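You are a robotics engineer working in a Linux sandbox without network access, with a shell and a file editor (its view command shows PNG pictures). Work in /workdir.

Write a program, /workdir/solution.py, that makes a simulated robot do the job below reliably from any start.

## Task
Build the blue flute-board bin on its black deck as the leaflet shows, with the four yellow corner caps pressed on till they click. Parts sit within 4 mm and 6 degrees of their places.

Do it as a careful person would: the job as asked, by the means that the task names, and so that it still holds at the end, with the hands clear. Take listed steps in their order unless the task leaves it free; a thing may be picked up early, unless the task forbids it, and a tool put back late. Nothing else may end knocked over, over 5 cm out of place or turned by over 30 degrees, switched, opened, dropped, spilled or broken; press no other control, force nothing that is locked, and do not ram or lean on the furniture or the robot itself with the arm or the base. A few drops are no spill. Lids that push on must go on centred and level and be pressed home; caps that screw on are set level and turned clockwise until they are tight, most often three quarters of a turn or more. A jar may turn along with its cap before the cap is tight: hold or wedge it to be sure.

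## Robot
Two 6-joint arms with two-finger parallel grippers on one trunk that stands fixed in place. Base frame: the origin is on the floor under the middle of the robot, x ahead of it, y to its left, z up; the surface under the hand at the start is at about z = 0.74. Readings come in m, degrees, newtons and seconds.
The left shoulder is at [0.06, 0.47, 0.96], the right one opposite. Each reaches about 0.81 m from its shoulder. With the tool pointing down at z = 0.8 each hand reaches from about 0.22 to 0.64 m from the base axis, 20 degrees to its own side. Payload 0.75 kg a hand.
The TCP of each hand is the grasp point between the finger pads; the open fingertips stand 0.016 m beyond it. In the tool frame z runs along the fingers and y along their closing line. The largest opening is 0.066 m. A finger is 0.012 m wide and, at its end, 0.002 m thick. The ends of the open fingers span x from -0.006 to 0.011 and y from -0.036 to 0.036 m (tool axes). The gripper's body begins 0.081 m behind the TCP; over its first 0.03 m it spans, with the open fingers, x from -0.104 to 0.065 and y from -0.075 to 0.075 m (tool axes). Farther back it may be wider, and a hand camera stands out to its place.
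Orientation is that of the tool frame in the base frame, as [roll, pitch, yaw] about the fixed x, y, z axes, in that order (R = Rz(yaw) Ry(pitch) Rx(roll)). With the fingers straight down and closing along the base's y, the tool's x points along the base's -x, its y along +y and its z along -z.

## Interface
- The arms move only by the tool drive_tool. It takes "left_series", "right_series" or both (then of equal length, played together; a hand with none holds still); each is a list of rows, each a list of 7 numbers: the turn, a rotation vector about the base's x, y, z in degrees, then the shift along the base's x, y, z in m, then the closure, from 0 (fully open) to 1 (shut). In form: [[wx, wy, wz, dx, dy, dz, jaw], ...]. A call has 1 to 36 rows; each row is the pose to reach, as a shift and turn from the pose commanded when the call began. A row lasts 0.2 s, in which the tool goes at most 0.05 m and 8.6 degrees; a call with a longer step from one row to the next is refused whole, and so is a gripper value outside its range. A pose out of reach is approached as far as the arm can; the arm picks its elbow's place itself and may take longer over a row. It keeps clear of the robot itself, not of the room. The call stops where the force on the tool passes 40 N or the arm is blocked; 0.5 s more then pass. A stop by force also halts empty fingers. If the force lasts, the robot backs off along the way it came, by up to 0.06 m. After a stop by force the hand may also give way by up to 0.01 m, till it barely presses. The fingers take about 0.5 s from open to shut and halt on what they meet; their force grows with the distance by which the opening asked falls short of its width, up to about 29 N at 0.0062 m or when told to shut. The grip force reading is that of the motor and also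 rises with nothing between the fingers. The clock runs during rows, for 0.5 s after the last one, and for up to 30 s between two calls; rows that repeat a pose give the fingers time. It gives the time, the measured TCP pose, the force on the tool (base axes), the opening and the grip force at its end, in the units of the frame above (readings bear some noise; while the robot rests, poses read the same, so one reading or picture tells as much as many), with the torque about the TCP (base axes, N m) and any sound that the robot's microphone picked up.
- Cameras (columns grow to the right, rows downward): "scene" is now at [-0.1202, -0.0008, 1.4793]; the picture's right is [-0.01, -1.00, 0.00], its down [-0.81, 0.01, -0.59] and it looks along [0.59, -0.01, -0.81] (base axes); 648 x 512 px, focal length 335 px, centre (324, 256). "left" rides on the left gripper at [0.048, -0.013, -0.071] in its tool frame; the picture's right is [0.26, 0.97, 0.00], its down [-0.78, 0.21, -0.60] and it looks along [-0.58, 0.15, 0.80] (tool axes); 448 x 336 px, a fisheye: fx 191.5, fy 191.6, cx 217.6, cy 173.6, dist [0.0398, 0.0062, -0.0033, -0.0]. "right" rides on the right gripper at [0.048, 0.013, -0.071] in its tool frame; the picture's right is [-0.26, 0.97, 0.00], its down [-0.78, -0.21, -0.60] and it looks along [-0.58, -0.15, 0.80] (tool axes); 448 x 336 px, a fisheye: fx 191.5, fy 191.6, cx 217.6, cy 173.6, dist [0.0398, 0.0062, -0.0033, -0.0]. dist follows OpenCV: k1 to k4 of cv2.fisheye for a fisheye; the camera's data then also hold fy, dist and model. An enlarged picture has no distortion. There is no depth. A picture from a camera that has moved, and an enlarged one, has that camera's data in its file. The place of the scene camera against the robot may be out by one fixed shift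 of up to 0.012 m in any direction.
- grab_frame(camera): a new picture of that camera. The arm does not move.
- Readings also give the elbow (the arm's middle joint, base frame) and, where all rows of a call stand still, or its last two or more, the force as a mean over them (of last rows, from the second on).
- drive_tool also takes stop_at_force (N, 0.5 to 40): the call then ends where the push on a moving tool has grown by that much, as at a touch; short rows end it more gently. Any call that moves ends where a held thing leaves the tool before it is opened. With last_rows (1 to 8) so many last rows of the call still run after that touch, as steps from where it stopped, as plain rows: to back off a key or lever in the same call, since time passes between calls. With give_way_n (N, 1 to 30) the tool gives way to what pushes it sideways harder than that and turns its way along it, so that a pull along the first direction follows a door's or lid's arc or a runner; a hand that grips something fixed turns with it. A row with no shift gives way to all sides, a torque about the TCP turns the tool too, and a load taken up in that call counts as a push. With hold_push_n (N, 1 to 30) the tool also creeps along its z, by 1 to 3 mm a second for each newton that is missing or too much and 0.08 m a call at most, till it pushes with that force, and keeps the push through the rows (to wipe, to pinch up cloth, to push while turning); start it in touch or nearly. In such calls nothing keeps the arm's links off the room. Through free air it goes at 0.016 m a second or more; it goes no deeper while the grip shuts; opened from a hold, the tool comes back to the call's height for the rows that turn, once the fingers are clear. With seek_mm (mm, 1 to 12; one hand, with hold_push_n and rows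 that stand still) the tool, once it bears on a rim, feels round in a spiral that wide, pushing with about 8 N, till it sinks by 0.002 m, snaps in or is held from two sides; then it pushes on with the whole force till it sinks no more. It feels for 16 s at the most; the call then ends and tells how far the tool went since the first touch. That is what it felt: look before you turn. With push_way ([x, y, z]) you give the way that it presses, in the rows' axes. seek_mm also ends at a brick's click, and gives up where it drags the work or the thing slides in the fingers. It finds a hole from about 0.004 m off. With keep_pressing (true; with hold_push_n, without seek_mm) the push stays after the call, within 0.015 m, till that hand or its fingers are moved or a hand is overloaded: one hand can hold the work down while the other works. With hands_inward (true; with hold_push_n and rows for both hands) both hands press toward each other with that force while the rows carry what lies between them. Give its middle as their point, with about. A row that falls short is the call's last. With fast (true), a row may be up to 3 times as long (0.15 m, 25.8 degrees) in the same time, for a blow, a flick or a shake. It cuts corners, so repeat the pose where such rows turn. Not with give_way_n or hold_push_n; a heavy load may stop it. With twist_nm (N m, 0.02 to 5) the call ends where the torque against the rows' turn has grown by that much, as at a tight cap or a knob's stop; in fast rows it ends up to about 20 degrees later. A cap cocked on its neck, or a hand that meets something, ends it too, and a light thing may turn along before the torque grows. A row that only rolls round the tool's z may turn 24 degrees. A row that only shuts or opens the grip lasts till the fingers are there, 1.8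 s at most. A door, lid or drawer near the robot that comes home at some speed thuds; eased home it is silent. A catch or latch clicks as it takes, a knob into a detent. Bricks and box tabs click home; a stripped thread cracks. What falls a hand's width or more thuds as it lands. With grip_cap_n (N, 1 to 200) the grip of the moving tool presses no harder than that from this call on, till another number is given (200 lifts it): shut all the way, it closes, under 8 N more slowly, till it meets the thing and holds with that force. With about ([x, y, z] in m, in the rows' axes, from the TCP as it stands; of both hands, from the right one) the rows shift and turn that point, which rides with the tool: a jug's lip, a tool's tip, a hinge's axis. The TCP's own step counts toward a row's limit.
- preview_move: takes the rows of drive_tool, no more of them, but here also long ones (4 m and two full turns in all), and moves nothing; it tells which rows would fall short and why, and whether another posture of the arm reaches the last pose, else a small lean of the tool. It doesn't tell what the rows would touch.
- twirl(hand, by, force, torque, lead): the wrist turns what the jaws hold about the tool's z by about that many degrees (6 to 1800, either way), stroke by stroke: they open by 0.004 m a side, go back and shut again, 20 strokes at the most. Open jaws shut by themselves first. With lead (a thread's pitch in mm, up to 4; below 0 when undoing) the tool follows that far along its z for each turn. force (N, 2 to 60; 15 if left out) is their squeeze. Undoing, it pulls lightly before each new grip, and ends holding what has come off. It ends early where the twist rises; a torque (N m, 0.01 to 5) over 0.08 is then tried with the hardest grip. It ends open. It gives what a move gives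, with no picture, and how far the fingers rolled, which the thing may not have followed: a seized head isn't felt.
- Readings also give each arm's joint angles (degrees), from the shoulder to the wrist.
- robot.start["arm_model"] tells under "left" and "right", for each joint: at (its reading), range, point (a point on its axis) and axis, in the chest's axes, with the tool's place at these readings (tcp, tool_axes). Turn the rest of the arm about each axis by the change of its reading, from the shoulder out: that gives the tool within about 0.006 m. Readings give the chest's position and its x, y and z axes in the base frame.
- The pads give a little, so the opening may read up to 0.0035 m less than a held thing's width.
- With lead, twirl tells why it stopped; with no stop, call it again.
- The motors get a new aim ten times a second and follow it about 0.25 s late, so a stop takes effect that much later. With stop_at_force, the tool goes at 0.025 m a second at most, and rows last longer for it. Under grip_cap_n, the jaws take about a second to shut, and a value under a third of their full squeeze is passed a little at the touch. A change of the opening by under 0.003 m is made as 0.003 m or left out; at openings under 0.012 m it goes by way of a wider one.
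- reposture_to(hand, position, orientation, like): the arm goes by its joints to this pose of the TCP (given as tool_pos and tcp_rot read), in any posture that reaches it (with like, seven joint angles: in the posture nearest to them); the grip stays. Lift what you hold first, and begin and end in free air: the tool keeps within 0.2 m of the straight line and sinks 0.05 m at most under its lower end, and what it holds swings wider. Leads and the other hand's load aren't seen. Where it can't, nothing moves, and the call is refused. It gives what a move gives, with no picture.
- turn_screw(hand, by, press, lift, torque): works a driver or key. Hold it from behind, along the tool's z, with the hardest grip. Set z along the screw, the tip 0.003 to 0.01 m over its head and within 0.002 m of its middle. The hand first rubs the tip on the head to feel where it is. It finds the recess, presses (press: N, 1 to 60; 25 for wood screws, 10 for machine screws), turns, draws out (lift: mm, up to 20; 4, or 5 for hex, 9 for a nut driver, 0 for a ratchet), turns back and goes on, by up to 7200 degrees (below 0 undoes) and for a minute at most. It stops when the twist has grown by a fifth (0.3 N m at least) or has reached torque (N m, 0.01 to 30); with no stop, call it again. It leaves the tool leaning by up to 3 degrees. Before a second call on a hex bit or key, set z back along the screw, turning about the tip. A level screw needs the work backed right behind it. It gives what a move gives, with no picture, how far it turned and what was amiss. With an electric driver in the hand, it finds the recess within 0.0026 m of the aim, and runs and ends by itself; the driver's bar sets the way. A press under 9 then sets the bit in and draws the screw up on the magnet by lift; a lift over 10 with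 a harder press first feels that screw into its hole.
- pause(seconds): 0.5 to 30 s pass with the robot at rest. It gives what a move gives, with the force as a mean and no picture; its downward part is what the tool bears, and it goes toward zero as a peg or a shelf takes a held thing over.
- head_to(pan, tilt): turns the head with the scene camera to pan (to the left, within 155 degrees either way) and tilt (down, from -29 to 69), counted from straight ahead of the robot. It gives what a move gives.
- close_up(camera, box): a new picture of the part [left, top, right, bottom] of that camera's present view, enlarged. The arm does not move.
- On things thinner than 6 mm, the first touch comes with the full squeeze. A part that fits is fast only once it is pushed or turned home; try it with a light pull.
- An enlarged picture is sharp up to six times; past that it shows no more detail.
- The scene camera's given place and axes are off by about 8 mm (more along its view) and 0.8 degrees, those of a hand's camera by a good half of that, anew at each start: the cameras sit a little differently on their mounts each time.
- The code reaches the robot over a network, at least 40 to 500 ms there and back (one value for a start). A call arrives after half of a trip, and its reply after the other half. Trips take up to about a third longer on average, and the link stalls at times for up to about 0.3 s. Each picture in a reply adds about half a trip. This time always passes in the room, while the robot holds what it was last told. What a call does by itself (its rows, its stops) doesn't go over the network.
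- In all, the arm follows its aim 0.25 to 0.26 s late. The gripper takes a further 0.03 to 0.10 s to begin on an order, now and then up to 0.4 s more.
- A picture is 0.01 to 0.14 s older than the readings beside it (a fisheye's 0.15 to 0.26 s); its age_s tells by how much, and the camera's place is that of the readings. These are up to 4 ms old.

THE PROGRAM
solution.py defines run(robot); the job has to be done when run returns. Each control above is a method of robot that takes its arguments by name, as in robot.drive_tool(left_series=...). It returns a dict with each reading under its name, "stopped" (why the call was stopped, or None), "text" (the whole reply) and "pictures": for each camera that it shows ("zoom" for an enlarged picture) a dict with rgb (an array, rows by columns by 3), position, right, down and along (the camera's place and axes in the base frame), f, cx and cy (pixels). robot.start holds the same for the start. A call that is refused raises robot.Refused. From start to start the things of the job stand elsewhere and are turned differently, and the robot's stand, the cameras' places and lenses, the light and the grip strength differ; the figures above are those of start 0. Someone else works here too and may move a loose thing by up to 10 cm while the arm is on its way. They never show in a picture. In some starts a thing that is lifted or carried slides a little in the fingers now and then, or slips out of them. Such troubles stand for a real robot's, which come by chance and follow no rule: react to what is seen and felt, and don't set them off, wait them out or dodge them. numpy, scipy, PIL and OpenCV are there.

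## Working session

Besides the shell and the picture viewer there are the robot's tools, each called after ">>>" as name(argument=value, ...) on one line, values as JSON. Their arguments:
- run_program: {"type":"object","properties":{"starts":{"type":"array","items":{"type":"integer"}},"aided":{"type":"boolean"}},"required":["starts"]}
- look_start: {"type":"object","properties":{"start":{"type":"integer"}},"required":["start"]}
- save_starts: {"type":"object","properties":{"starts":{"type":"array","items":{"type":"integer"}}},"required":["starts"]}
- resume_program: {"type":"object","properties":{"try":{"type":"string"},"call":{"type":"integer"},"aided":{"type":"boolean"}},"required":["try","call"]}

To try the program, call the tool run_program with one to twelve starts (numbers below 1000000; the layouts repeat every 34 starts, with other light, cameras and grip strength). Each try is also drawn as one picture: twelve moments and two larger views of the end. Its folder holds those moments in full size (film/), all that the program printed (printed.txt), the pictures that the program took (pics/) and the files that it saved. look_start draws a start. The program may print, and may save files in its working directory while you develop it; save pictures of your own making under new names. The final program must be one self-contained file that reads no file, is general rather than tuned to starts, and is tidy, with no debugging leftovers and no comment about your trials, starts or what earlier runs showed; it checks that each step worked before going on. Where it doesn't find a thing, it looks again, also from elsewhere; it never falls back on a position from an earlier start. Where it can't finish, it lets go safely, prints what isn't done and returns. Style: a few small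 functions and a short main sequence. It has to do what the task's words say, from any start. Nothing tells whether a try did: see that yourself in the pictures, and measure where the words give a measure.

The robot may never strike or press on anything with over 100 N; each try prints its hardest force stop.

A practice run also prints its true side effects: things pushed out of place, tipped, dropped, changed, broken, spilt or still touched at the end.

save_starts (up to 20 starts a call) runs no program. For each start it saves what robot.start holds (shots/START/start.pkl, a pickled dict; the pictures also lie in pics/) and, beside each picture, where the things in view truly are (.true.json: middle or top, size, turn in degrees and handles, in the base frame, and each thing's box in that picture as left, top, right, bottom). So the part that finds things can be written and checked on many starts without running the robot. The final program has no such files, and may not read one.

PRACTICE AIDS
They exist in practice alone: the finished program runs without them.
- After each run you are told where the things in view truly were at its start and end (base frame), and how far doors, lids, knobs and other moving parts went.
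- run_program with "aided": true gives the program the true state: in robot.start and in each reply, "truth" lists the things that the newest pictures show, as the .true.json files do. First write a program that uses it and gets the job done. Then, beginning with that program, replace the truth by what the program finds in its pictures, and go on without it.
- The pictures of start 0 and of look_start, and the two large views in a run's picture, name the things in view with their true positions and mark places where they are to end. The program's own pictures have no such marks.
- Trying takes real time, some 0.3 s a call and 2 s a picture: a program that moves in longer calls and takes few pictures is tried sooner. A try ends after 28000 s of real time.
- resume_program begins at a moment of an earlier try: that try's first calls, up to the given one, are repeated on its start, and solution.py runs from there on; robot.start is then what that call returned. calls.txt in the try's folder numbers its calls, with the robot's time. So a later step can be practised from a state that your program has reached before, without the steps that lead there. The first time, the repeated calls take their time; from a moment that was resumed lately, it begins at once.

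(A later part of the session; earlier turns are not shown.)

View /workdir/runs/056_start25/film.png

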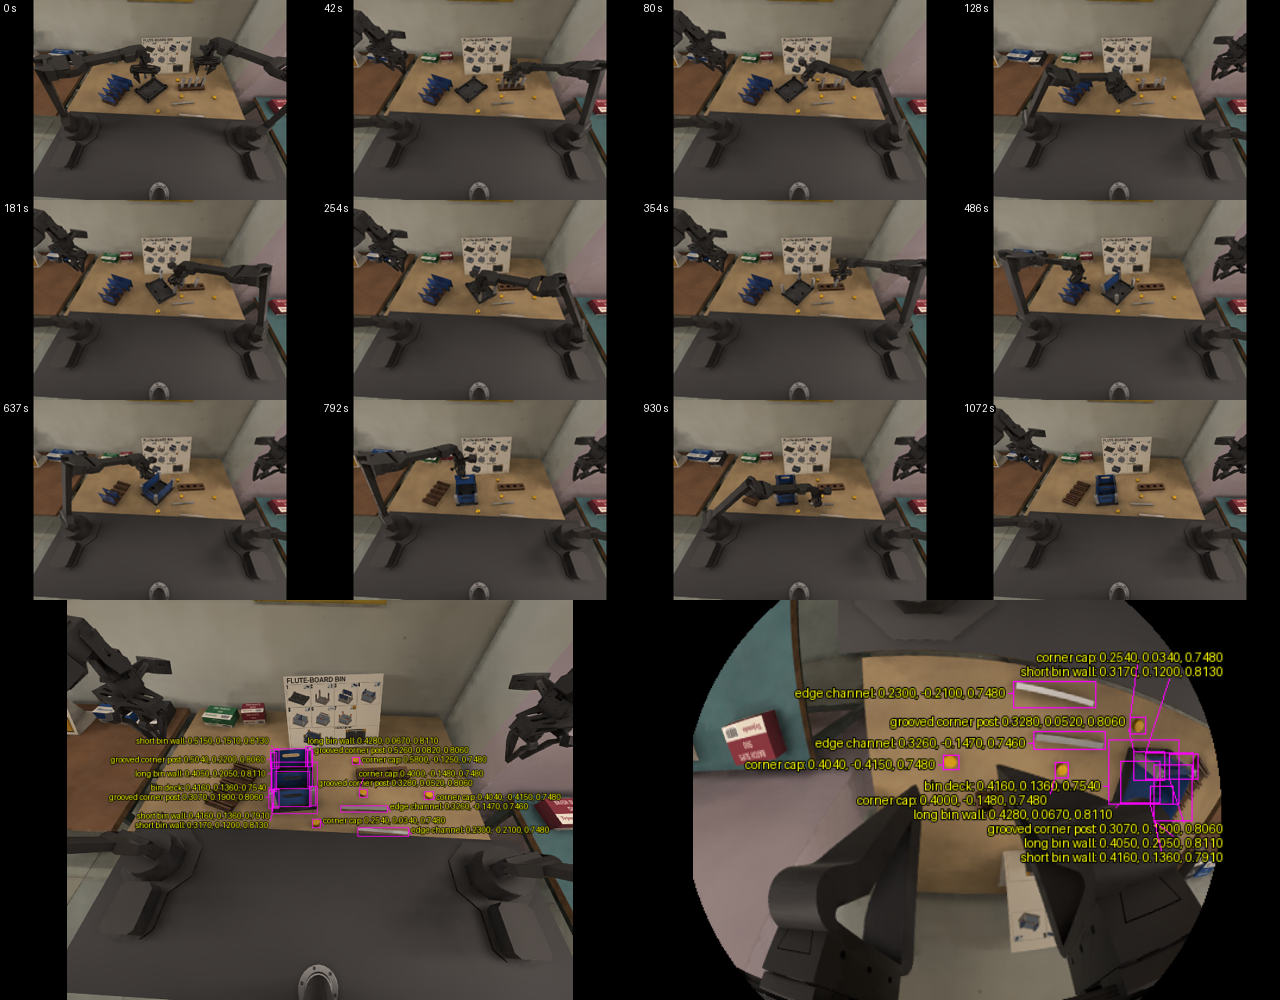

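```bash
cd /workdir; ls runs/056_start25 runs/056_start25/pics | head -20; ls runs/056_start25/pics | wc -l; grep -n -i -E 'stop|left the' runs/056_start25/calls.txt | head; tail -3 runs/056_start25/calls.txt | cut -c1-300; cat trace_run.py
```

```text
runs/056_start25:
calls.txt
film
film.png
pics
printed.txt
solution.py

runs/056_start25/pics:
000_left.json
000_left.png
000_right.json
000_right.png
000_scene.json
000_scene.png
003_left.json
003_left.png
005_left.json
005_left.png
009_right.json
946
878 1065.7 s drive_tool
879 1071.0 s drive_tool
880 1072.0 s drive_tool
"""runs sol.run with logging; resumes when RESUME is set"""
import os
os.environ['OMP_NUM_THREADS']=os.environ['OPENBLAS_NUM_THREADS']='1'
import sys,time,traceback,numpy as np,cv2,sol as S,dbg,off
from dbg import log
cv2.setNumThreads(1)
def v6(T): return np.r_[T[:3,3],S.turn_between(np.eye(4),T)].round(1).tolist()
def flat(T): return '(%.0f,%.0f,%.0f)'%(*T[:2,3],S.heading(T[:3,0]))
def wrap(name,before=None,after=None):
    f=getattr(S,name)
    def g(*a,**k):
        if before: before(*a,**k)
        r=f(*a,**k)
        if after: after(r,*a,**k)
        return r
    setattr(S,name,g)
def way(w): return '%s %s %s lean %.0f head %.0f tilt %d cost %.1f'%(w.arm.side,w.part.name,flat(w.part.T),S.arccos(-w.grasp[2,2]),S.heading(-(w.part.T@w.grasp)[:3,0]),w.tilt,w.cost)
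def check(rig):
    """compares the model with the truth, when aided"""
    tr=rig.robot.truth
    if not tr: return
    bad=[]; T=[(t,b) for t in tr for b in off.things_of([t])]; pairs=[]
    for t,b in T:
        c=[m for m in rig.things if m.shape is b.shape]
        if c: pairs.append((t,b,min(c,key=lambda m:S.norm(S.apply(m.T,m.shape.middle)-1000*np.array(t['centre'])))))
        else: bad.append('missing '+b.name)
    P=np.array([S.apply(m.T,m.shape.middle) for t,b,m in pairs]); Q=1000*np.array([t['centre'] for t,b,m in pairs]); ok=S.norm(P-Q,axis=1)<45
    for _ in range(3):
        R=S.Rotation.align_vectors((Q[ok]-Q[ok].mean(0))*[1,1,0],(P[ok]-P[ok].mean(0))*[1,1,0])[0]; E=R.apply(P-P[ok].mean(0))+Q[ok].mean(0)-Q; E[:,2]=P[:,2]-Q[:,2]; d=S.norm(E,axis=1); ok=d<max(5,np.median(d)*2)
    yaw=R.as_rotvec(degrees=True)[2]
    for (t,b,m),e in zip(pairs,E):
        per={S.POST:360,S.CAP:1}.get(b.kind,180); a=(S.heading(m.T[:3,0])+yaw-t['yaw']+per/2)%per-per/2
        if S.norm(e)>4 or abs(a)>4 or t.get('tilt',0)>2: bad.append('%s%s e%s a%.0f tilt%s'%(b.name,flat(b.T),e.round().tolist(),a,t.get('tilt')))
    if bad: log('  DIFFERS',bad)
def trace():
    wrap('survey',lambda rig:dbg.keep(S,rig),lambda r,rig:check(rig))
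    wrap('take',lambda w:log('TAKE',way(w)))
    wrap('drag',lambda w,p:log('DRAG',way(w),flat(p[0]),'->',flat(p[-1]),len(p)))
    wrap('lay_down',lambda arm,part,spot:log('LAY',part.name,flat(spot)))
    wrap('insert',lambda arm,part,seat:log('INSERT',part.name,flat(seat),'joints',arm.joints_for(S.over(arm,part,seat,0)).round().astype(int).tolist()))
    wrap('offset',None,lambda r,arm,part,seat,*a:log('  offset',v6(S.inv(S.place_of(arm.rig,seat))@part.T),'grip',v6(arm.grip.local)[::2],'lean',v6(S.inv(arm.rig.deck.T@seat)@S.place_of(arm.rig,seat))[:2],'Fz',arm.force[2]))
    wrap('find_posture',None,lambda r,rig,c,p:log('POSTURE',p.name,flat(p.T),p.kind.width,p.kind is p.kind.proper))
    wrap('way_across',None,lambda w,g,p:log('ACROSS',w.arm.side,'cost %.1f'%w.cost,v6(w.seat)))
    wrap('poke',lambda arm,cap:log('POKE'))
    wrap('best_bearings',None,lambda r,a,p,b,s:(len(p)>1 or r[0]<.6) and log('  bearings',len(p),'%.2f'%r[0],r[1]))
    k0=S.look
    def look(arm,groups,*a,**k):
        k0(arm,groups,*a,**k)
        for p in k.get('also',()): log('  seated',v6(S.inv(p.seat)@p.local))
    S.look=look
    f0=S.Arm.follow
    def follow(self,path,*a,**k):
        f0(self,path,*a,**k)
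        if os.path.exists('/workdir/v/JOINTS'): log('    E',(path[-1]-self.joints).round(2),'mm',(self.reading-self.forward(path[-1])[2])[:3,3].round(1))
    S.Arm.follow=follow
    p0=S.Arm.press; F=[]; y0=S.Arm.play
    def play(self,c,*a,**k):
        q=self.joints; r=y0(self,c,*a,**k); F.append(self.force.tolist())
        if os.path.exists('/workdir/v/JOINTS'): log('    J moved',(self.joints-q).round(2),'lead',(self.inverse(self.command)-self.joints).round(2),'learnt',self.learnt[:,:3].round(2).tolist(),'F',self.force)
        return r
    S.Arm.play=play
    def press(self,f): z=self.hand.T[2,3]; p0(self,f); log('  press',f,'sank %.1f'%(z-self.hand.T[2,3]),'F',F[-2],'opening %.1f'%self.opening)
    S.Arm.press=press
    t0=S.Trouble.__init__
    def init(self,*a): t0(self,*a); log('TROUBLE',*a)
    S.Trouble.__init__=init
def run(robot,resume=None):
    trace()
    if resume:
        robot,rig=dbg.resume(S,robot,*resume); S.Rig.__new__=lambda *a:rig; S.Rig.__init__=lambda *a:None; S.calibrate=lambda a:None
    else: robot=dbg.hook(S,robot)
    if os.path.exists('/workdir/v/HOOK.py'): exec(open('/workdir/v/HOOK.py').read(),dict(globals(),robot=robot))
    if os.path.exists('/workdir/v/STOP'):
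        n=[int(open('/workdir/v/STOP').read())]; a0=S.advance
        def advance(*a):
            n[0]-=1
            try: a0(*a)
            finally:
                if n[0]<=0: raise SystemExit
        S.advance=advance
    try: S.run(robot)
    except SystemExit: pass
    except Exception: log(traceback.format_exc()); raise
```

```bash
cd /workdir; cat dbg.py; cat mont.py; sed -n '735,880p' runs/056_start25/calls.txt | awk '{printf "%s:%s ",$1,substr($4,1,5)}'; echo; ls runs/056_start25/pics | grep png | tail -75 | tr '\n' ' '
```

```text
"""development helpers: logging, overlays, recording of fits, truth"""
import os,sys,time,pickle,io,numpy as np,cv2
np.set_printoptions(linewidth=200,suppress=True,precision=2)
LOG=[None]; N=[0]; P=[0]; CALLS=[0]; T0=time.time()
def log(*a):
    if LOG[0] is None: LOG[0]=open('log.txt','a',buffering=1)
    print('[%d %ds]'%(CALLS[0],time.time()-T0),*a,file=LOG[0])
def overlay(S,pic,bodies,solids,scale=1.5):
    im=cv2.resize(pic.rgb,None,fx=scale,fy=scale,interpolation=cv2.INTER_CUBIC); im=(255*(im/255.)**0.75).astype(np.uint8)
    e=S.Edges(pic,bodies,solids,False)
    if len(e.owner):
        f,s=e.contrasts(0); ok=((abs(f)<.8)&(s>.15)).any(1)
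        for p,o in zip(e.pixels,ok): cv2.circle(im,tuple(((p+.5)*scale*16-8).astype(int)),13,(0,255,0) if o else (255,0,0),-1,cv2.LINE_AA,4)
    return im
def row(ims):
    H=max(i.shape[0] for i in ims); return np.hstack([np.pad(i,((0,H-i.shape[0]),(0,0),(0,0))) for i in ims])
def shapes(S):
    out={}
    for k,v in vars(S).items():
        if isinstance(v,S.Shape): out[k]=v
        elif isinstance(v,S.Kind): out[k+'.shape']=v.shape
    out['F0'],out['F1']=S.FINGERS
    return out
def dump(S,name,pictures,bodies,free,solids,reach):
    names={id(v):k for k,v in shapes(S).items()}; order=[]
    def ix(b):
        if b is None: return None
        if not any(b is o for o in order): ix(b.parent); order.append(b)
        return [b is o for o in order].index(True)
    rec=dict(pictures=[(ix(p.camera),p.info) for p in pictures],bodies=[ix(b) for b in bodies],free=[(ix(b),d) for b,d in free.items()],solids=[ix(b) for b in solids],reach=reach)
    rec['tree']=[(b.name,names.get(id(b.shape)),b.colour,b.local,ix(b.parent),{k:v for k,v in vars(b).items() if k in ('gains',)}) for b in order]
    pickle.dump(rec,open(name,'wb'))
def load(S,name):
    rec=pickle.load(open(name,'rb')); sh=shapes(S); B=[]; run=os.path.dirname(os.path.dirname(name))
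    for n,s,c,l,p,x in rec['tree']: b=S.Body(n,sh.get(s),c,l,None if p is None else B[p]); vars(b).update(x); B.append(b)
    files=sorted((f for f in os.listdir(run+'/pics') if f.endswith('.png') and not f.startswith('000_')),key=lambda f:int(f.split('_')[0]))
    pics=[S.Picture(B[c],dict(d,rgb=cv2.imread(os.path.join(run,'pics',d['file'] if isinstance(d['file'],str) else files[d['file']]))[...,::-1].copy())) for c,d in rec['pictures']]
    return pics,[B[k] for k in rec['bodies']],{B[k]:d for k,d in rec['free']},[B[k] for k in rec['solids']],rec['reach']
def delta(S,A,B): D=S.inv(A)@B; return np.r_[D[:3,3],S.turn_between(np.eye(4),D)]
def hook(S,robot):
    f0=S.fit; p0=S.Picture.__init__; os.makedirs('ov',exist_ok=True)
    for k,d in robot.start.get('pictures',{}).items(): d['file']='000_%s.png'%k
    def init(self,camera,data): p0(self,camera,data); self.info={k:v for k,v in data.items() if k!='rgb'}
    S.Picture.__init__=init
    def fit(pictures,bodies,free,solids,reach=0):
        name='%03d'%N[0]; N[0]+=1; dump(S,'ov/%s.pkl'%name,pictures,bodies,free,solids,reach)
        before={b:b.local for b in free}; t=time.time(); r=f0(pictures,bodies,free,solids,reach); t=time.time()-t
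        short=lambda b:b.name.split()[-1]
        if not(len(bodies)==1 and list(free)==list(bodies)): log('fit#%s %.1fs'%(name,t),' '.join('%s=%.2f'%(short(b)[:2],S.share(r,b)) for b in r),'|',' '.join('%s[%s]'%(short(b),' '.join('%.1f'%v for v in delta(S,before[b],b.local))) for b in free if abs(delta(S,before[b],b.local)).max()>0.7))
        return r
    S.fit=fit
    class R:
        start=robot.start; Refused=robot.Refused; truth=None
        def __getattr__(s,k):
            def call(**a):
                CALLS[0]+=1; o=getattr(robot,k)(**a)
                for c,d in (o.get('pictures') or {}).items(): d['file']=P[0]; P[0]+=1
                if o.get('truth'): R.truth=o['truth']
                if k in ('drive_tool','reposture_to'):
                    known=('stops so far','t:','left_','right_','left joints','right joints','chest','head')
                    extra=[l[:150] for l in o['text'].split('\n') if not l.startswith(known)]
                    if extra: log('  says',extra)
                return o
            return call
    return R()
def named(S):
    out=shapes(S); out.update({k:v for k,v in vars(S).items() if isinstance(v,S.Kind)}); return out
def keep(S,rig):
    names={id(v):k for k,v in named(S).items()}; names[id(rig.robot)]='robot'
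    class Pk(pickle.Pickler):
        def persistent_id(s,o): return names.get(id(o))
    for c in (rig.scene,rig.left.camera,rig.right.camera): c.first.masks={}
    Pk(open('state_%d.pkl'%CALLS[0],'wb')).dump(rig); log('SURVEY')
def resume(S,robot,run,call):
    import glob
    robot=hook(S,robot); CALLS[0]=call; names=named(S); names['robot']=robot
    class Un(pickle.Unpickler):
        def persistent_load(s,k): return names[k]
    rig=Un(open(glob.glob('/workdir/runs/%s*/state_%d.pkl'%(run,call))[0],'rb')).load()
    if not hasattr(rig,'platform'): rig.platform=S.Body('platform',S.PLATFORM,'black')
    for a in rig.arms: a.learnt=np.zeros((2,6)) if a.learnt.ndim==1 else a.learnt; a.solids=sorted(a.solids,key=lambda b:b.name!='link')
    rig.failed=getattr(rig,'failed',[]); rig.begun=True
    if not hasattr(rig,'ground'): rig.ground=(abs(S.MAP_POINTS[...,0]-350)<200)&(rig.floor.mean(1,keepdims=True)>.1)|rig.floor; rig.platform.local=np.eye(4)
    return robot,rig
import sys
from PIL import Image
def mont(files,out,cols=2,scale=1.0):
    ims=[Image.open(f).convert('RGB') if isinstance(f,str) else Image.fromarray(f) for f in files]
    w=max(i.width for i in ims);h=max(i.height for i in ims)
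    w=int(w*scale);h=int(h*scale)
    rows=(len(ims)+cols-1)//cols
    M=Image.new('RGB',(w*cols,h*rows))
    for k,i in enumerate(ims):
        M.paste(i.resize((int(i.width*scale),int(i.height*scale)),Image.LANCZOS),((k%cols)*w,(k//cols)*h))
    M.save(out)
if __name__=='__main__':
    mont(sys.argv[4:],sys.argv[1],int(sys.argv[2]),float(sys.argv[3]))
735:grab_ 736:close 737:close 738:drive 739:drive 740:grab_ 741:close 742:close 743:drive 744:drive 745:grab_ 746:close 747:close 748:drive 749:grab_ 750:close 751:close 752:drive 753:drive 754:drive 755:grab_ 756:close 757:close 758:drive 759:drive 760:grab_ 761:close 762:close 763:drive 764:drive 765:drive 766:close 767:close 768:close 769:drive 770:drive 771:drive 772:grab_ 773:grab_ 774:close 775:close 776:drive 777:drive 778:drive 779:drive 780:grab_ 781:close 782:close 783:drive 784:drive 785:drive 786:drive 787:grab_ 788:close 789:close 790:drive 791:drive 792:drive 793:drive 794:grab_ 795:close 796:close 797:drive 798:drive 799:drive 800:repos 801:drive 802:drive 803:close 804:close 805:close 806:close 807:drive 808:drive 809:drive 810:grab_ 811:close 812:grab_ 813:close 814:close 815:drive 816:drive 817:drive 818:drive 819:grab_ 820:close 821:close 822:drive 823:drive 824:drive 825:drive 826:drive 827:close 828:close 829:close 830:close 831:drive 832:drive 833:drive 834:grab_ 835:close 836:grab_ 837:close 838:close 839:drive 840:drive 841:drive 842:drive 843:drive 844:close 845:close 846:close 847:close 848:drive 849:drive 850:drive 851:grab_ 852:close 853:grab_ 854:close 855:close 856:drive 857:grab_ 858:close 859:close 860:drive 861:drive 862:drive 863:drive 864:drive 865:close 866:close 867:close 868:close 869:drive 870:drive 871:drive 872:grab_ 873:grab_ 874:close 875:close 876:drive 877:drive 878:drive 879:drive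 880:drive 
788_left.png 789_zoom.png 790_zoom.png 793_left.png 794_zoom.png 795_zoom.png 798_left.png 799_zoom.png 800_zoom.png 802_left.png 803_zoom.png 804_zoom.png 808_left.png 809_zoom.png 810_zoom.png 814_left.png 815_zoom.png 816_zoom.png 820_zoom.png 821_zoom.png 822_zoom.png 826_left.png 827_left.png 828_zoom.png 829_zoom.png 834_left.png 835_zoom.png 836_zoom.png 841_left.png 842_zoom.png 843_zoom.png 848_left.png 849_zoom.png 850_zoom.png 858_zoom.png 859_zoom.png 860_zoom.png 861_zoom.png 865_left.png 866_zoom.png 867_left.png 868_zoom.png 869_zoom.png 875_left.png 876_zoom.png 877_zoom.png 883_zoom.png 884_zoom.png 885_zoom.png 886_zoom.png 890_left.png 891_zoom.png 892_left.png 894_zoom.png 895_zoom.png 901_zoom.png 902_zoom.png 903_zoom.png 904_zoom.png 908_left.png 909_zoom.png 910_left.png 911_zoom.png 912_zoom.png 915_left.png 916_zoom.png 917_zoom.png 923_zoom.png 924_zoom.png 925_zoom.png 926_zoom.png 930_left.png 931_left.png 932_zoom.png 933_zoom.png 
```

```bash
cd /workdir; cat src/f_survey.py; cat off.py
```

```text
# ---------------------------------------------------------------- finding things

COLOURS = 'table', 'black', 'grey', 'blue', 'yellow', 'brown'
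MAP_POINTS = stack(*np.meshgrid(*(a + CELL * np.arange(n) for a, n in zip(MAP_CORNER, MAP_SHAPE[::-1]))), TABLE)
SCENE_DOUBT, LYING_DOUBT = (8, 8, 12, 0.8, 0.8, 0.8), (4, 4, 0.3, 0.1, 0.1, 2)
STORED_DOUBTS = {STAND: (1.5, 1, 0.3, 0.7, 0.7, 2), RACK: (1.5, 0.7, 0.3, 3, 0.4, 1)}
FOUND = 0.4  # the least score of a match on the map


class TopView:
    """The colours in some pictures of one camera, laid out on the map of the table."""

    def __init__(self, pictures):
        self.camera, self.eye = pictures[0].camera, pictures[0].camera.T[:3, 3]
        rgb, self.unseen = np.zeros((*MAP_SHAPE, 3)), np.ones(MAP_SHAPE, bool)
        for picture in pictures:
            pixels = picture.project(MAP_POINTS)
            shown = picture.shows(pixels)
            rgb[shown], self.unseen[shown] = sample(picture.rgb, pixels)[shown] * picture.camera.gains, False
        self.masks = colour_masks(rgb)

    def paint(self, bodies, whole=True):
        """Where the bodies appear, each with the number of its colour."""
        labels = np.zeros(MAP_SHAPE, np.uint8)
        for body in sorted(bodies, key=lambda b: (b.parent is not None, -norm(b.T[:3, 3] - self.eye))):
            T, number = body.T, COLOURS.index(body.colour) if body.colour in COLOURS else 1
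            for piece in body.shape.pieces if whole else body.shape.coloured:
                rays = apply(T, piece) - self.eye
                spots = self.eye + rays * (TABLE - self.eye[2]) / np.minimum(rays[:, 2:], -10)
                if rays[:, 2].mean() < -20:
                    cv2.fillConvexPoly(labels, cv2.convexHull(cells(spots)), number)
        return labels

    def evidence(self, others):
        """For each colour, what a cell counts inside a thing's outline; for the table's, what it counts round it."""
        platform = self.paint([body for body in others if body.shape is PLATFORM])
        unknown = self.unseen | (grown(self.paint(others), 2) + grown(platform, 8) > 0)
        inside = [np.where(unknown, 0.25, self.masks[colour]) for colour in COLOURS[1:]]
        shaded = MAP_POINTS[..., 0] < 200  # by the robot's platform
        return np.float32([np.where(unknown | shaded, -0.15, self.masks['table'] - 1), *inside])

    def match(self, evidence, group, T, reach):
        """The best score of a group, whose first member carries the rest, within reach of T, and where that is."""
        before, group[0].local = group[0].local, T
        labels, group[0].local = self.paint(group, whole=False), before
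        outline = cv2.dilate(labels, np.ones((9, 9)))
        x, y, width, height = cv2.boundingRect(outline)
        labels, outline = (a[y:y + height, x:x + width] for a in (labels, outline))
        steps, scores, inside = int(reach / CELL), np.zeros((1, 1), np.float32), np.count_nonzero(labels)
        ring = np.count_nonzero(outline) - inside
        for number in np.unique(labels[outline > 0]):
            weight = 1 / inside if number else np.clip(1 / inside, 0.5 / ring, 1.4 / ring)
            window = cv2.getRectSubPix(evidence[number], (width + 2 * steps, height + 2 * steps),
                                       (x + (width - 1) / 2, y + (height - 1) / 2))
            template = np.float32((outline > 0) & (labels == number))
            scores = scores + weight * cv2.matchTemplate(window, template, cv2.TM_CCORR)
        _, score, _, where = cv2.minMaxLoc(scores)
        return score, shift(*(np.array(where) - steps) * CELL * 0.95) @ T

    def search(self, evidence, group, places, reach):
        """The best match of a group within reach of the places; of turns that look alike, the nearest to its own."""
        half = 180 / len(group[0].kind.twins)
        yaws = heading(group[0].T[:3, 0]) + np.arange(-half, half, 8)
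        found = [self.match(evidence, group, on_table(x, y, yaw), reach) for x, y, _ in places for yaw in yaws]
        for step in (3, 1):
            best = [T for _, T in sorted(found, key=lambda match: -match[0])[:step]]
            found = [self.match(evidence, group, T @ spin(z=k * step), 10 * step) for T in best for k in range(-2, 3)]
        return max(found, key=lambda match: match[0], default=(0, None))


def doubts(rig, things):
    free = [thing for thing in things if thing.parent is not rig.deck and not rig.holder(thing)]
    return {thing: STORED_DOUBTS[thing.parent.kind] if thing.parent else LYING_DOUBT for thing in free}


def follow_moves(rig, view):
    """Finds the things that have been moved."""
    for thing in [thing for thing in rig.things if not thing.parent]:
        group = rig.on(thing)
        evidence = view.evidence([solid for solid in rig.solids() if solid not in group])
        here = view.match(evidence, group, thing.T, 2)[0]
        score, T = view.search(evidence, group, [thing.T[:3, 3]], 130)
        if score > max(FOUND, here + 0.06):
            thing.local = T


def missing(rig):
    return [kind for kind, count in COUNTS.items() for _ in range(count - len(rig.all(kind)))]


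def find_posture(rig, camera, part):
    """Finds which way up a small part lies; in doubt it is taken to be upright."""
    picture, here, tried = rig.picture(camera, corners_of(part), 10), part.local, []
    for (kind, turn), aside in itertools.product(POSTURES[part.kind], box((0, -12, 12), (0, -8, 8), (0,))):
        part.become(kind, here @ pose(aside, (0, 0, turn)))
        hits, count = rig.fit([picture], [part], {part: LYING_DOUBT})[part]
        tried.append((2 * hits - count * (0.9 if kind is kind.proper else 1), -len(tried), kind, part.local))
    part.become(*max(tried)[2:])


def find_missing(rig, view, kinds=COUNTS):
    """Adds what the view shows of the things that are not known. Once the work has begun, they may have fallen."""
    for kind in [*kinds, CHANNEL_ON_SIDE] if rig.begun else kinds:
        while kind.proper in missing(rig):
            first, evidence = Thing(kind), view.evidence(rig.solids())
            evidence[1:] *= rig.ground if kind.holds else 1
            group = [first, *(Thing(part, place, first) for part, place in LOADS.get(kind, ()))]
            reach = 90 if kind in LOADS else 310
            places = box(np.arange(170 + reach, 790, 2 * reach), np.arange(reach - 620, 700, 2 * reach), (0,))
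            likely = read(distances(evidence[COLOURS.index(kind.colour)] > 0.8), places) < 1.5 * reach
            score, T = view.search(evidence, group, places[likely], reach)
            if score < FOUND:
                break
            first.become(kind.proper, T)
            rig.things += group
            if first.kind in POSTURES and rig.begun:
                find_posture(rig, view.camera, first)


def chart_room(rig, view):
    """Maps the table's free top, the ground where small things may lie unseen, and what rises round it."""
    top = np.uint8((view.masks['table'] > 0.3) | (grown(view.paint(rig.things), 8) > 0))
    top = cv2.morphologyEx(cv2.morphologyEx(top, cv2.MORPH_CLOSE, np.ones((7, 7))), cv2.MORPH_OPEN, np.ones((21, 21)))
    labels, x = cv2.connectedComponents(top)[1], MAP_POINTS[..., 0]
    rig.floor = labels == read(labels, rig.deck.T[:3, 3])
    front, (rim, _, height) = x[0, int(np.median(rig.floor[200:-200].argmax(1)))], PLATFORM.high
    gap = np.interp(height, (TABLE, view.eye[2]), (front, view.eye[0])) - rim  # seen between platform and table
    rig.platform.local = shift(np.clip(gap, -20, 10))
    rig.ground = (x > (front if gap > 20 else 150)) & (x < 550) & (rig.floor.mean(1, keepdims=True) > 0.1)
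    rig.ground |= cv2.morphologyEx(np.uint8(rig.floor), cv2.MORPH_CLOSE, np.ones((31, 31))) > 0
    beside = (grown(rig.floor, 20).max(1, keepdims=True) == 0) & (x > 380)
    rig.room = np.max([3 * distances(rig.floor | (x < 620)), np.float32(600) * beside, relief([rig.platform])], 0)


def groove_darkness(rig, picture, T):
    """How much darker than its flanks a groove on the +x side of a post at T would be; a little if it is hidden."""
    marks = np.vstack([box((7, 8.5), (-1, 0, 1), (112.1,)), box((10.1,), (0,), range(60, 110, 10))])
    rows = np.stack([apply(T, marks + [0, y, 0]) for y in (0, 5.5, -5.5)])
    seen = ~hidden_by(rig.solids(), picture.camera.T[:3, 3], rows.reshape(-1, 3)).reshape(3, -1).any(0)
    groove, *flanks = sample(picture.tones, picture.project(rows)).mean(2)
    return np.mean([*(1 - groove / np.minimum(*flanks))[seen], 0.08])


def orient_posts(rig, picture, posts):
    """Turns each post's model so that its grooves lie on the two darkest sides."""
    first, tried = {post: post.local for post in posts}, {post: [] for post in posts}
    for angle in (0, 90, 180, 270):
        rig.accept({post: first[post] @ spin(z=angle) for post in posts})
        rig.fit([picture], posts, doubts(rig, posts))
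        for post in posts:
            darkness = sum(groove_darkness(rig, picture, T) for T in post.T @ spin(z=[0, 90]))
            tried[post].append((darkness, angle, post.local))
    rig.accept({post: max(tried[post])[2] for post in posts})


def place_scene_camera(rig, pictures):
    """Corrects the scene camera's pose by the large things, whose sizes are known, and maps the table."""
    find_missing(rig, TopView(pictures), (RACK, DECK, STAND))
    if {RACK, DECK, STAND} & set(missing(rig)):
        raise Trouble('the deck, the stand or the rack is not to be seen')
    for reach in (10, 0):
        rig.fit(pictures, rig.things, {rig.scene: SCENE_DOUBT, **doubts(rig, rig.things)}, reach)
    view = TopView(pictures)
    chart_room(rig, view)
    find_missing(rig, view)
    chart_room(rig, view)


def survey(rig):
    """Brings all that is known of the table up to date from the scene camera."""
    pictures = [rig.picture(rig.scene, box((200, 800), (y - 210, y + 210), (TABLE,)), 0) for y in (-400, 0, 400)]
    if rig.floor is None:
        place_scene_camera(rig, pictures)
    view = TopView(pictures)
    follow_moves(rig, view)
    find_missing(rig, view)
    lying = [thing for thing in rig.things if not rig.holder(thing)]
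    rig.fit(pictures, lying, doubts(rig, lying), 6)
    posts = [post for post in rig.all(POST) if post.parent in rig.all(STAND)]
    if posts:
        orient_posts(rig, rig.picture(rig.scene, corners_of(*posts), 4), posts)
"""offline helpers"""
import pickle,json,numpy as np,cv2,time,sol as S
from sol import *
np.set_printoptions(linewidth=200,suppress=True,precision=2)
KINDS={'bin deck':DECK,'grooved':POST,'long bin':LONG_WALL,'short bin':SHORT_WALL,'edge chan':CHANNEL,'corner cap':CAP}
def things_of(truth):
    out=[]
    for t in truth:
        for k,kind in KINDS.items():
            if t['name'].startswith(k): out.append(Thing(kind,pose((t['centre'][0]*1000,t['centre'][1]*1000,t['foot_top_z'][0]*1000),(0,0,t['yaw']))))
    return out
def from_truth(rig,truth):
    rig.things=things_of(truth); of=lambda *k:[t for t in rig.things if t.kind in k]
    posts=sorted(of(POST),key=lambda t:-t.T[1,3]); walls=sorted(of(SHORT_WALL,LONG_WALL),key=lambda t:t.T[0,3])
    for kind,ps,turn in ((STAND,posts,0),(RACK,walls,-90)):
        P=np.array([p.T[:3,3] for p in ps]); h=Thing(kind,on_table(*P.mean(0)[:2],heading(P[-1]-P[0])+turn)); rig.things.append(h)
        for p in ps: p.ride_on(h)
    walls[0].kind,walls[0].name=DIVIDER,'divider'
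def load(s):
    class R: start=pickle.load(open(f'shots/{s}/start.pkl','rb'))
    rig=Rig(R); return rig,json.load(open(f'shots/{s}/pics/000_scene.true.json'))['things']
```

```bash
cd /workdir/runs/056_start25/pics; python ../../../mont.py ../../../v/m.png 4 0.75 848_left.png 849_zoom.png 861_zoom.png 865_left.png 868_zoom.png 869_zoom.png 876_zoom.png 877_zoom.png 886_zoom.png 894_zoom.png 904_zoom.png 916_zoom.png
```

```text
(no output)
```

View /workdir/v/m.png

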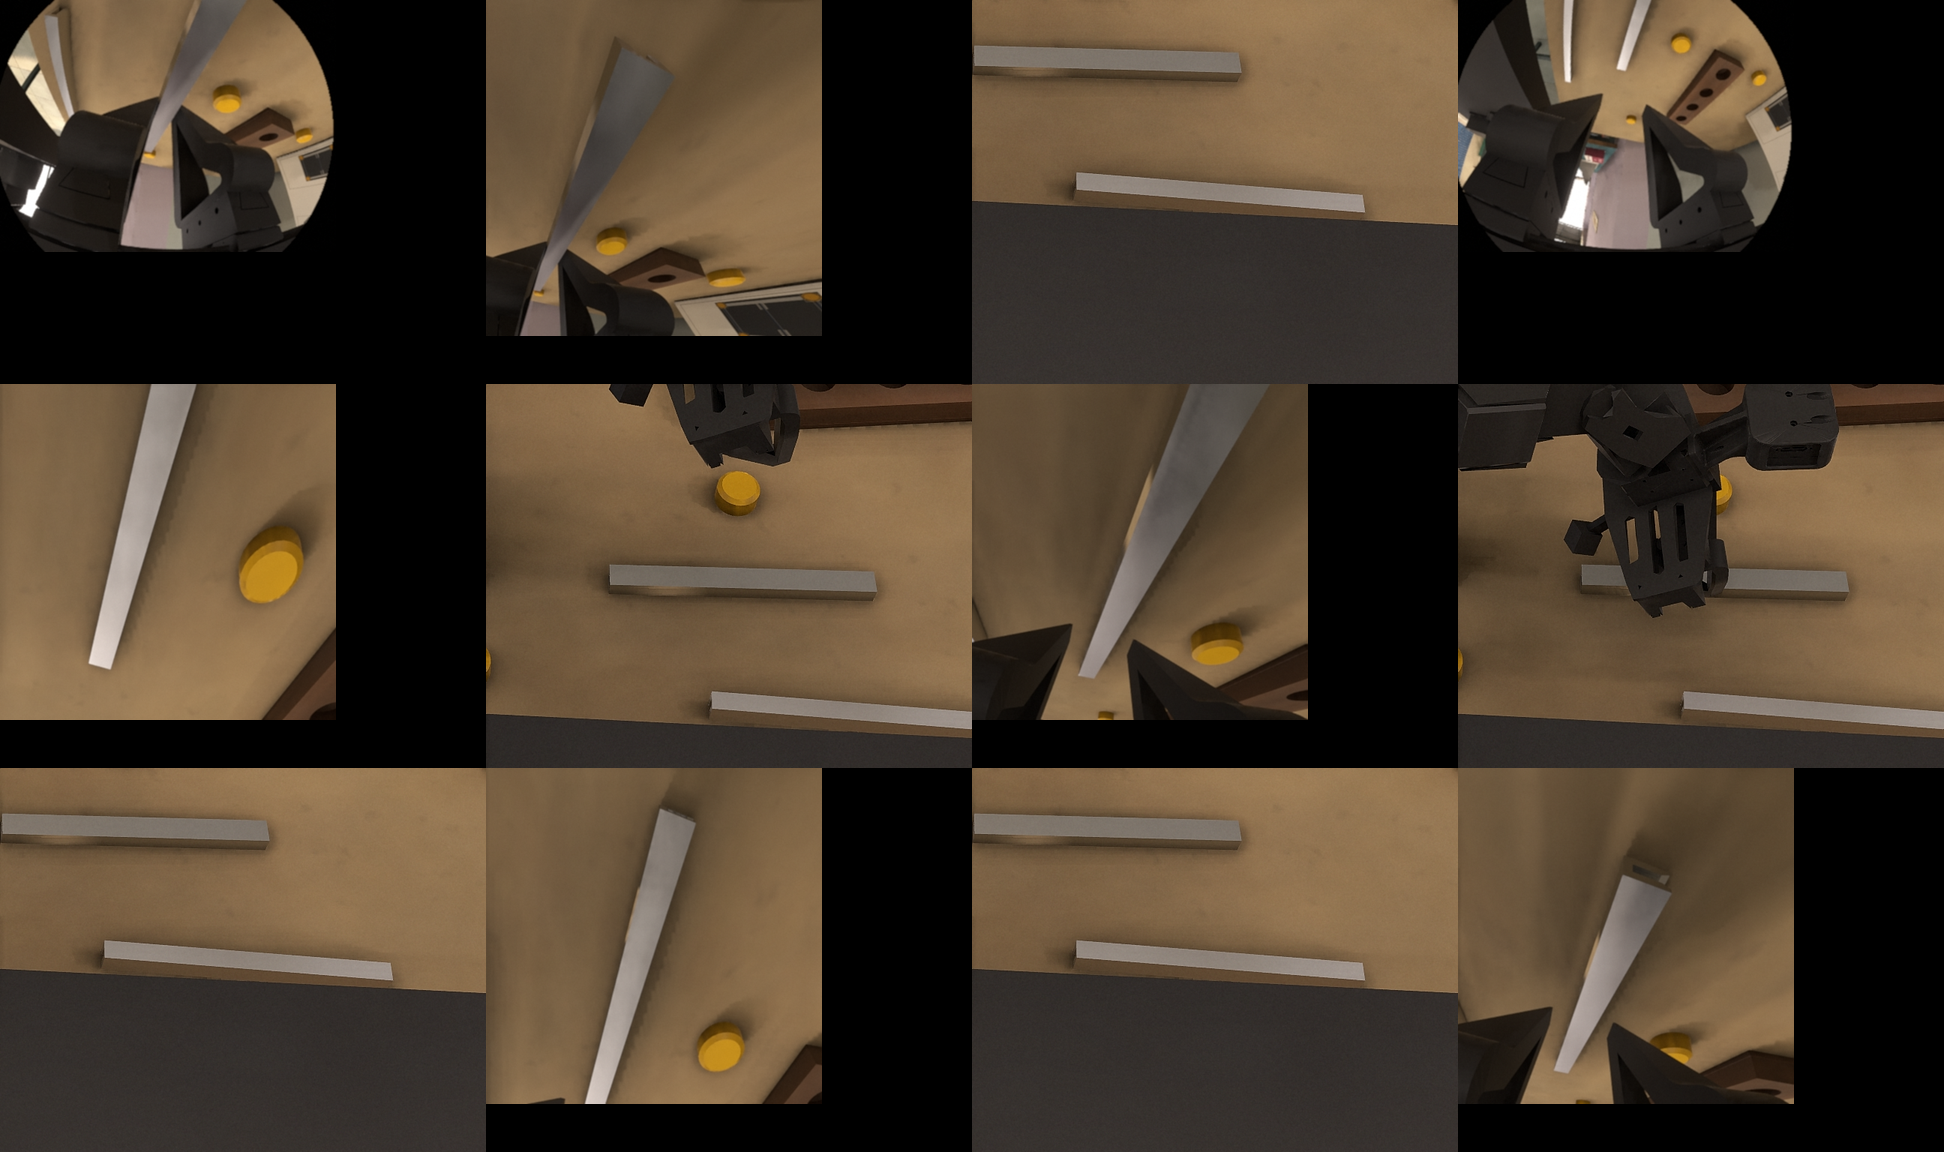

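View /workdir/runs/056_start26/film.png

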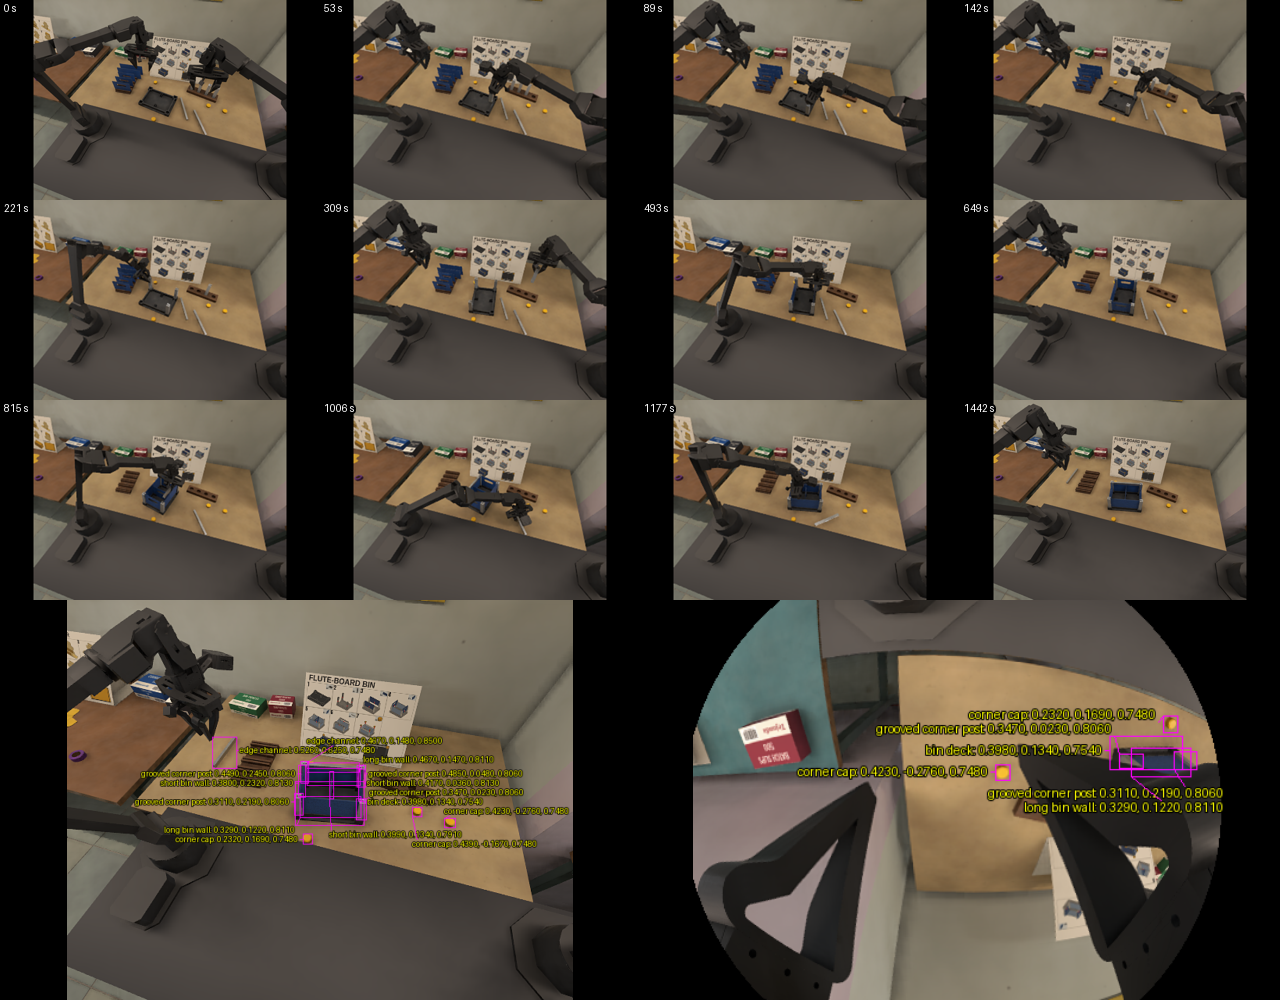

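```bash
cd /workdir; cat > seq.py <<'E'
"""seq.py RUN from to: the calls of a self-contained run, with picture numbers"""
import sys,glob,os
d=glob.glob('runs/%s*'%sys.argv[1])[0]; a,b=int(sys.argv[2]),int(sys.argv[3])
files=sorted((f for f in os.listdir(d+'/pics') if f.endswith('.png') and not f.startswith('000_')),key=lambda f:int(f.split('_')[0]))
k=0; out=[]
for l in open(d+'/calls.txt'):
    w=l.split()
    if not w[0].isdigit(): continue
    n=int(w[0]); s={'drive_tool':'d','reposture_to':'R'}.get(w[3])
    if not s: s=files[k].split('.')[0].replace('_zoom','z').replace('_left','L').replace('_right','R'); k+=1
    if a<=n<=b: out.append(('[%d %ss]'%(n,w[1].split('.')[0]) if n%25==0 else '')+s)
print(' '.join(out))
E
python seq.py 056_start26 700 1119
```

```text
[700 831s]753z 754z d d 757L 758z 759z d d 762L 763z 764z d d 767L 768z 769z d d 772L 773z 774z d d d [725 858s]d 780z 781z 782z d d d 786L 787L 788z 789z d 791L 792z 793z d d d 797L 798z 799z d d d d [750 883s]d d 806L 807z 808z d d 811L 812L 813z 814z d d 817L 818z 819z d 821L 822z 823z d d 827L 828z 829z [775 907s]d d 832L 833z 834z d d 837L 838z 839z d d 842L 843z 844z d d d d 849z 850z 851z d d d [800 935s]855L 856L 857z 858z d d d 862L 863z 864z d 866L 867z 868z d d d 872L 873z 874z d d 878L 879L 880z [825 956s]881z d d 884L 885z 886z d 888L 889z 890z d d d 894L 895z 896z d d 899L 900z 901z d d 904z 905z [850 980s]906z d d d 910L 911L 912z 913z d d d 917L 918z 919z d d 923L 924z 925z d d d 929L 930z 931z [875 1015s]d d d R d d 938z 939z 940z 941z d d d 945L 946L 947z 948z d d d d 953L 954z 955z d [900 1053s]d d d 960L 961z 962z d d d d d d 970L 971z 972z d d d 976L d d d 980R 981z 982R [925 1102s]983z 984z d d 987R 988z 989z d 991R 992z 993z d d d d d d d d d d 1005z 1006z 1007z 1008z [950 1142s]d d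 d 1012L 1013L 1014z 1015z d d d 1019L 1020z 1021z d d d d 1026L 1027z 1028z d d d d d [975 1172s]d d d d d d d 1042z 1043z 1044z d d d 1048R 1049R 1050z 1051z d d 1054R 1055z 1056z d d d [1000 1205s]d 1061R 1062z 1063z d d d 1067R 1068z 1069z d d d 1073R d d d 1077L 1078z 1079L 1081z 1082z d d 1085L [1025 1250s]1086z 1087z d d d 1091L 1092z 1093z d d d d d d d d d d d 1105z 1106z 1107z d d 1110L [1050 1288s]d d d d d d d 1118z 1119z 1120z d d d 1124R 1125z 1126z d d d d 1132z 1133z 1134z d d [1075 1347s]d 1138R 1139z 1140z d d d d 1145z 1146z 1147z d d d 1151R 1152z d d d d 1157z 1158z 1159z d d [1100 1397s]d 1163R 1164z 1165z d d d d 1171z 1172z 1173z d d d 1177R 1178z d d d d
```

```bash
cd /workdir/runs/056_start26/pics; python ../../../mont.py ../../../v/m.png 4 0.7 768_zoom.png 769_zoom.png 773_zoom.png 774_zoom.png 843_zoom.png 844_zoom.png 900_zoom.png 901_zoom.png 1105_zoom.png 1110_left.png 1120_zoom.png 1118_zoom.png
```

```text
(no output)
```

View /workdir/v/m.png

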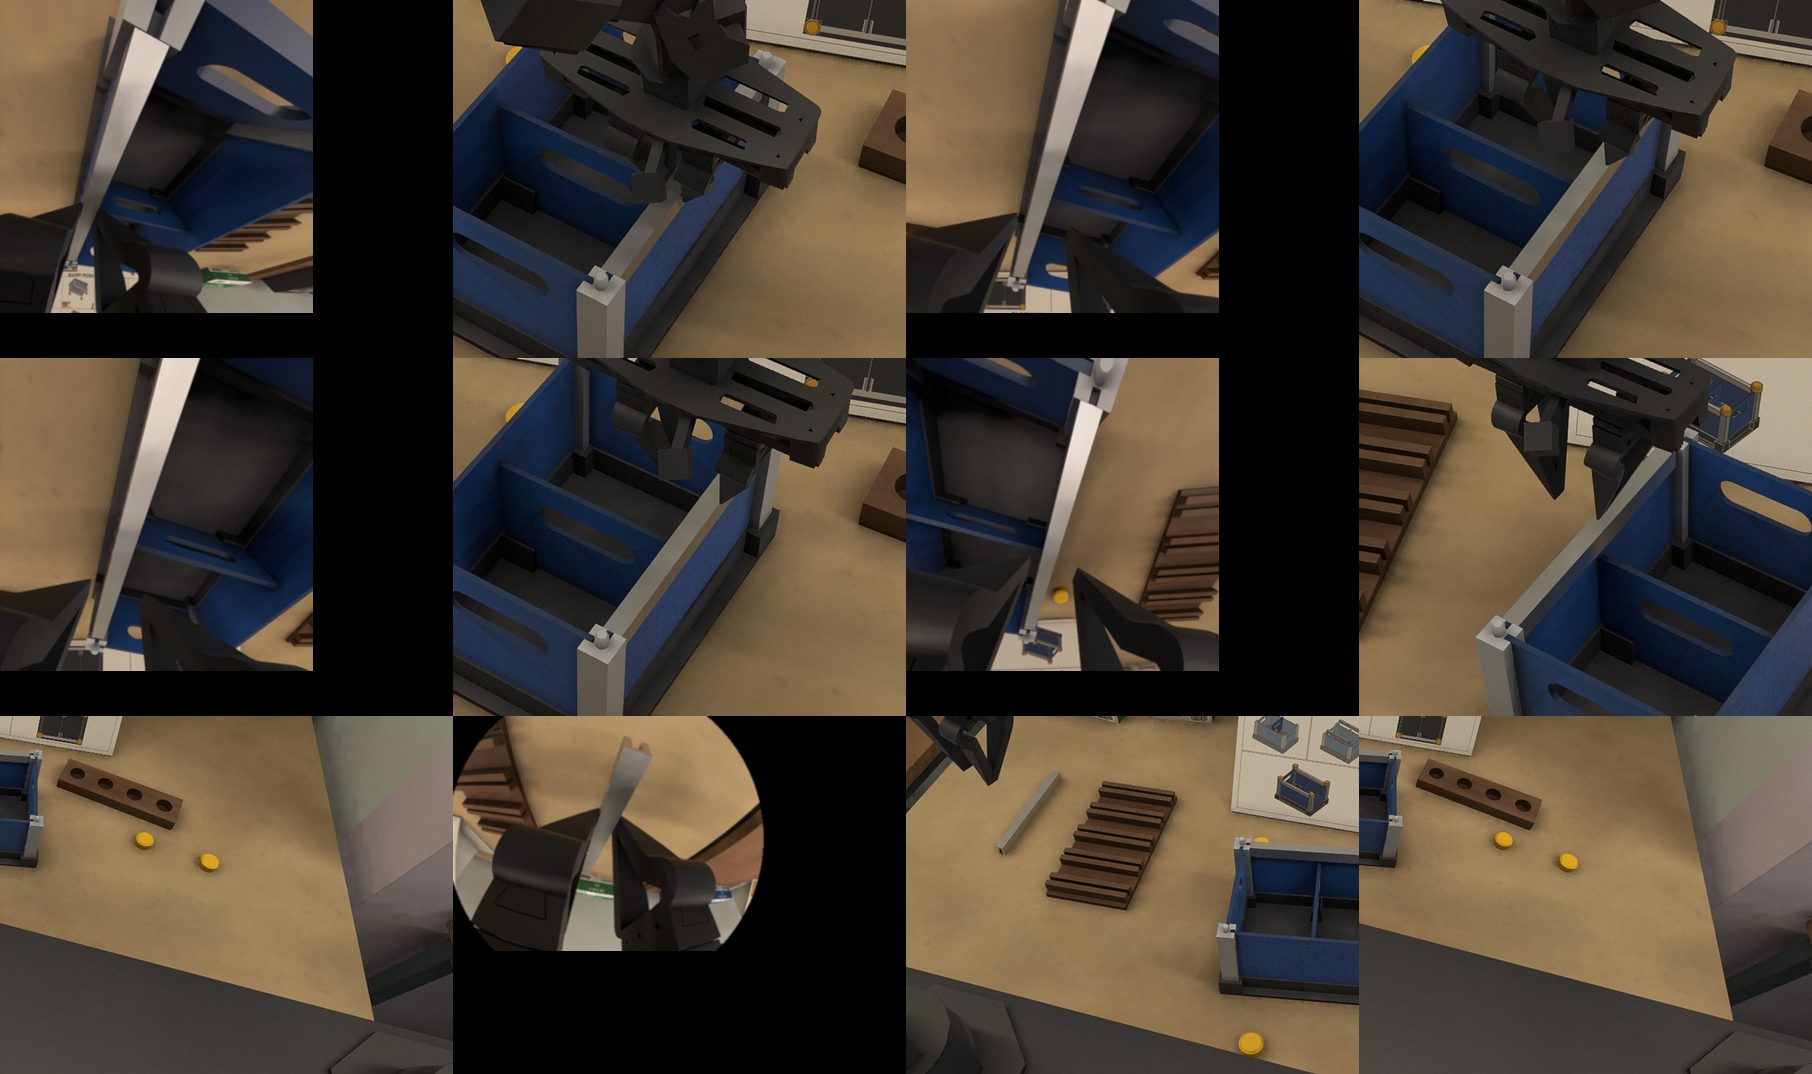

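>>> save_starts(starts=[24,25,26,28])

```text
shots/24: start.pkl, pics/000_scene.true.json, pics/000_right.true.json, pics/000_left.true.json
shots/25: start.pkl, pics/000_scene.true.json, pics/000_right.true.json, pics/000_left.true.json
shots/26: start.pkl, pics/000_scene.true.json, pics/000_right.true.json, pics/000_left.true.json
shots/28: start.pkl, pics/000_scene.true.json, pics/000_right.true.json, pics/000_left.true.json
```

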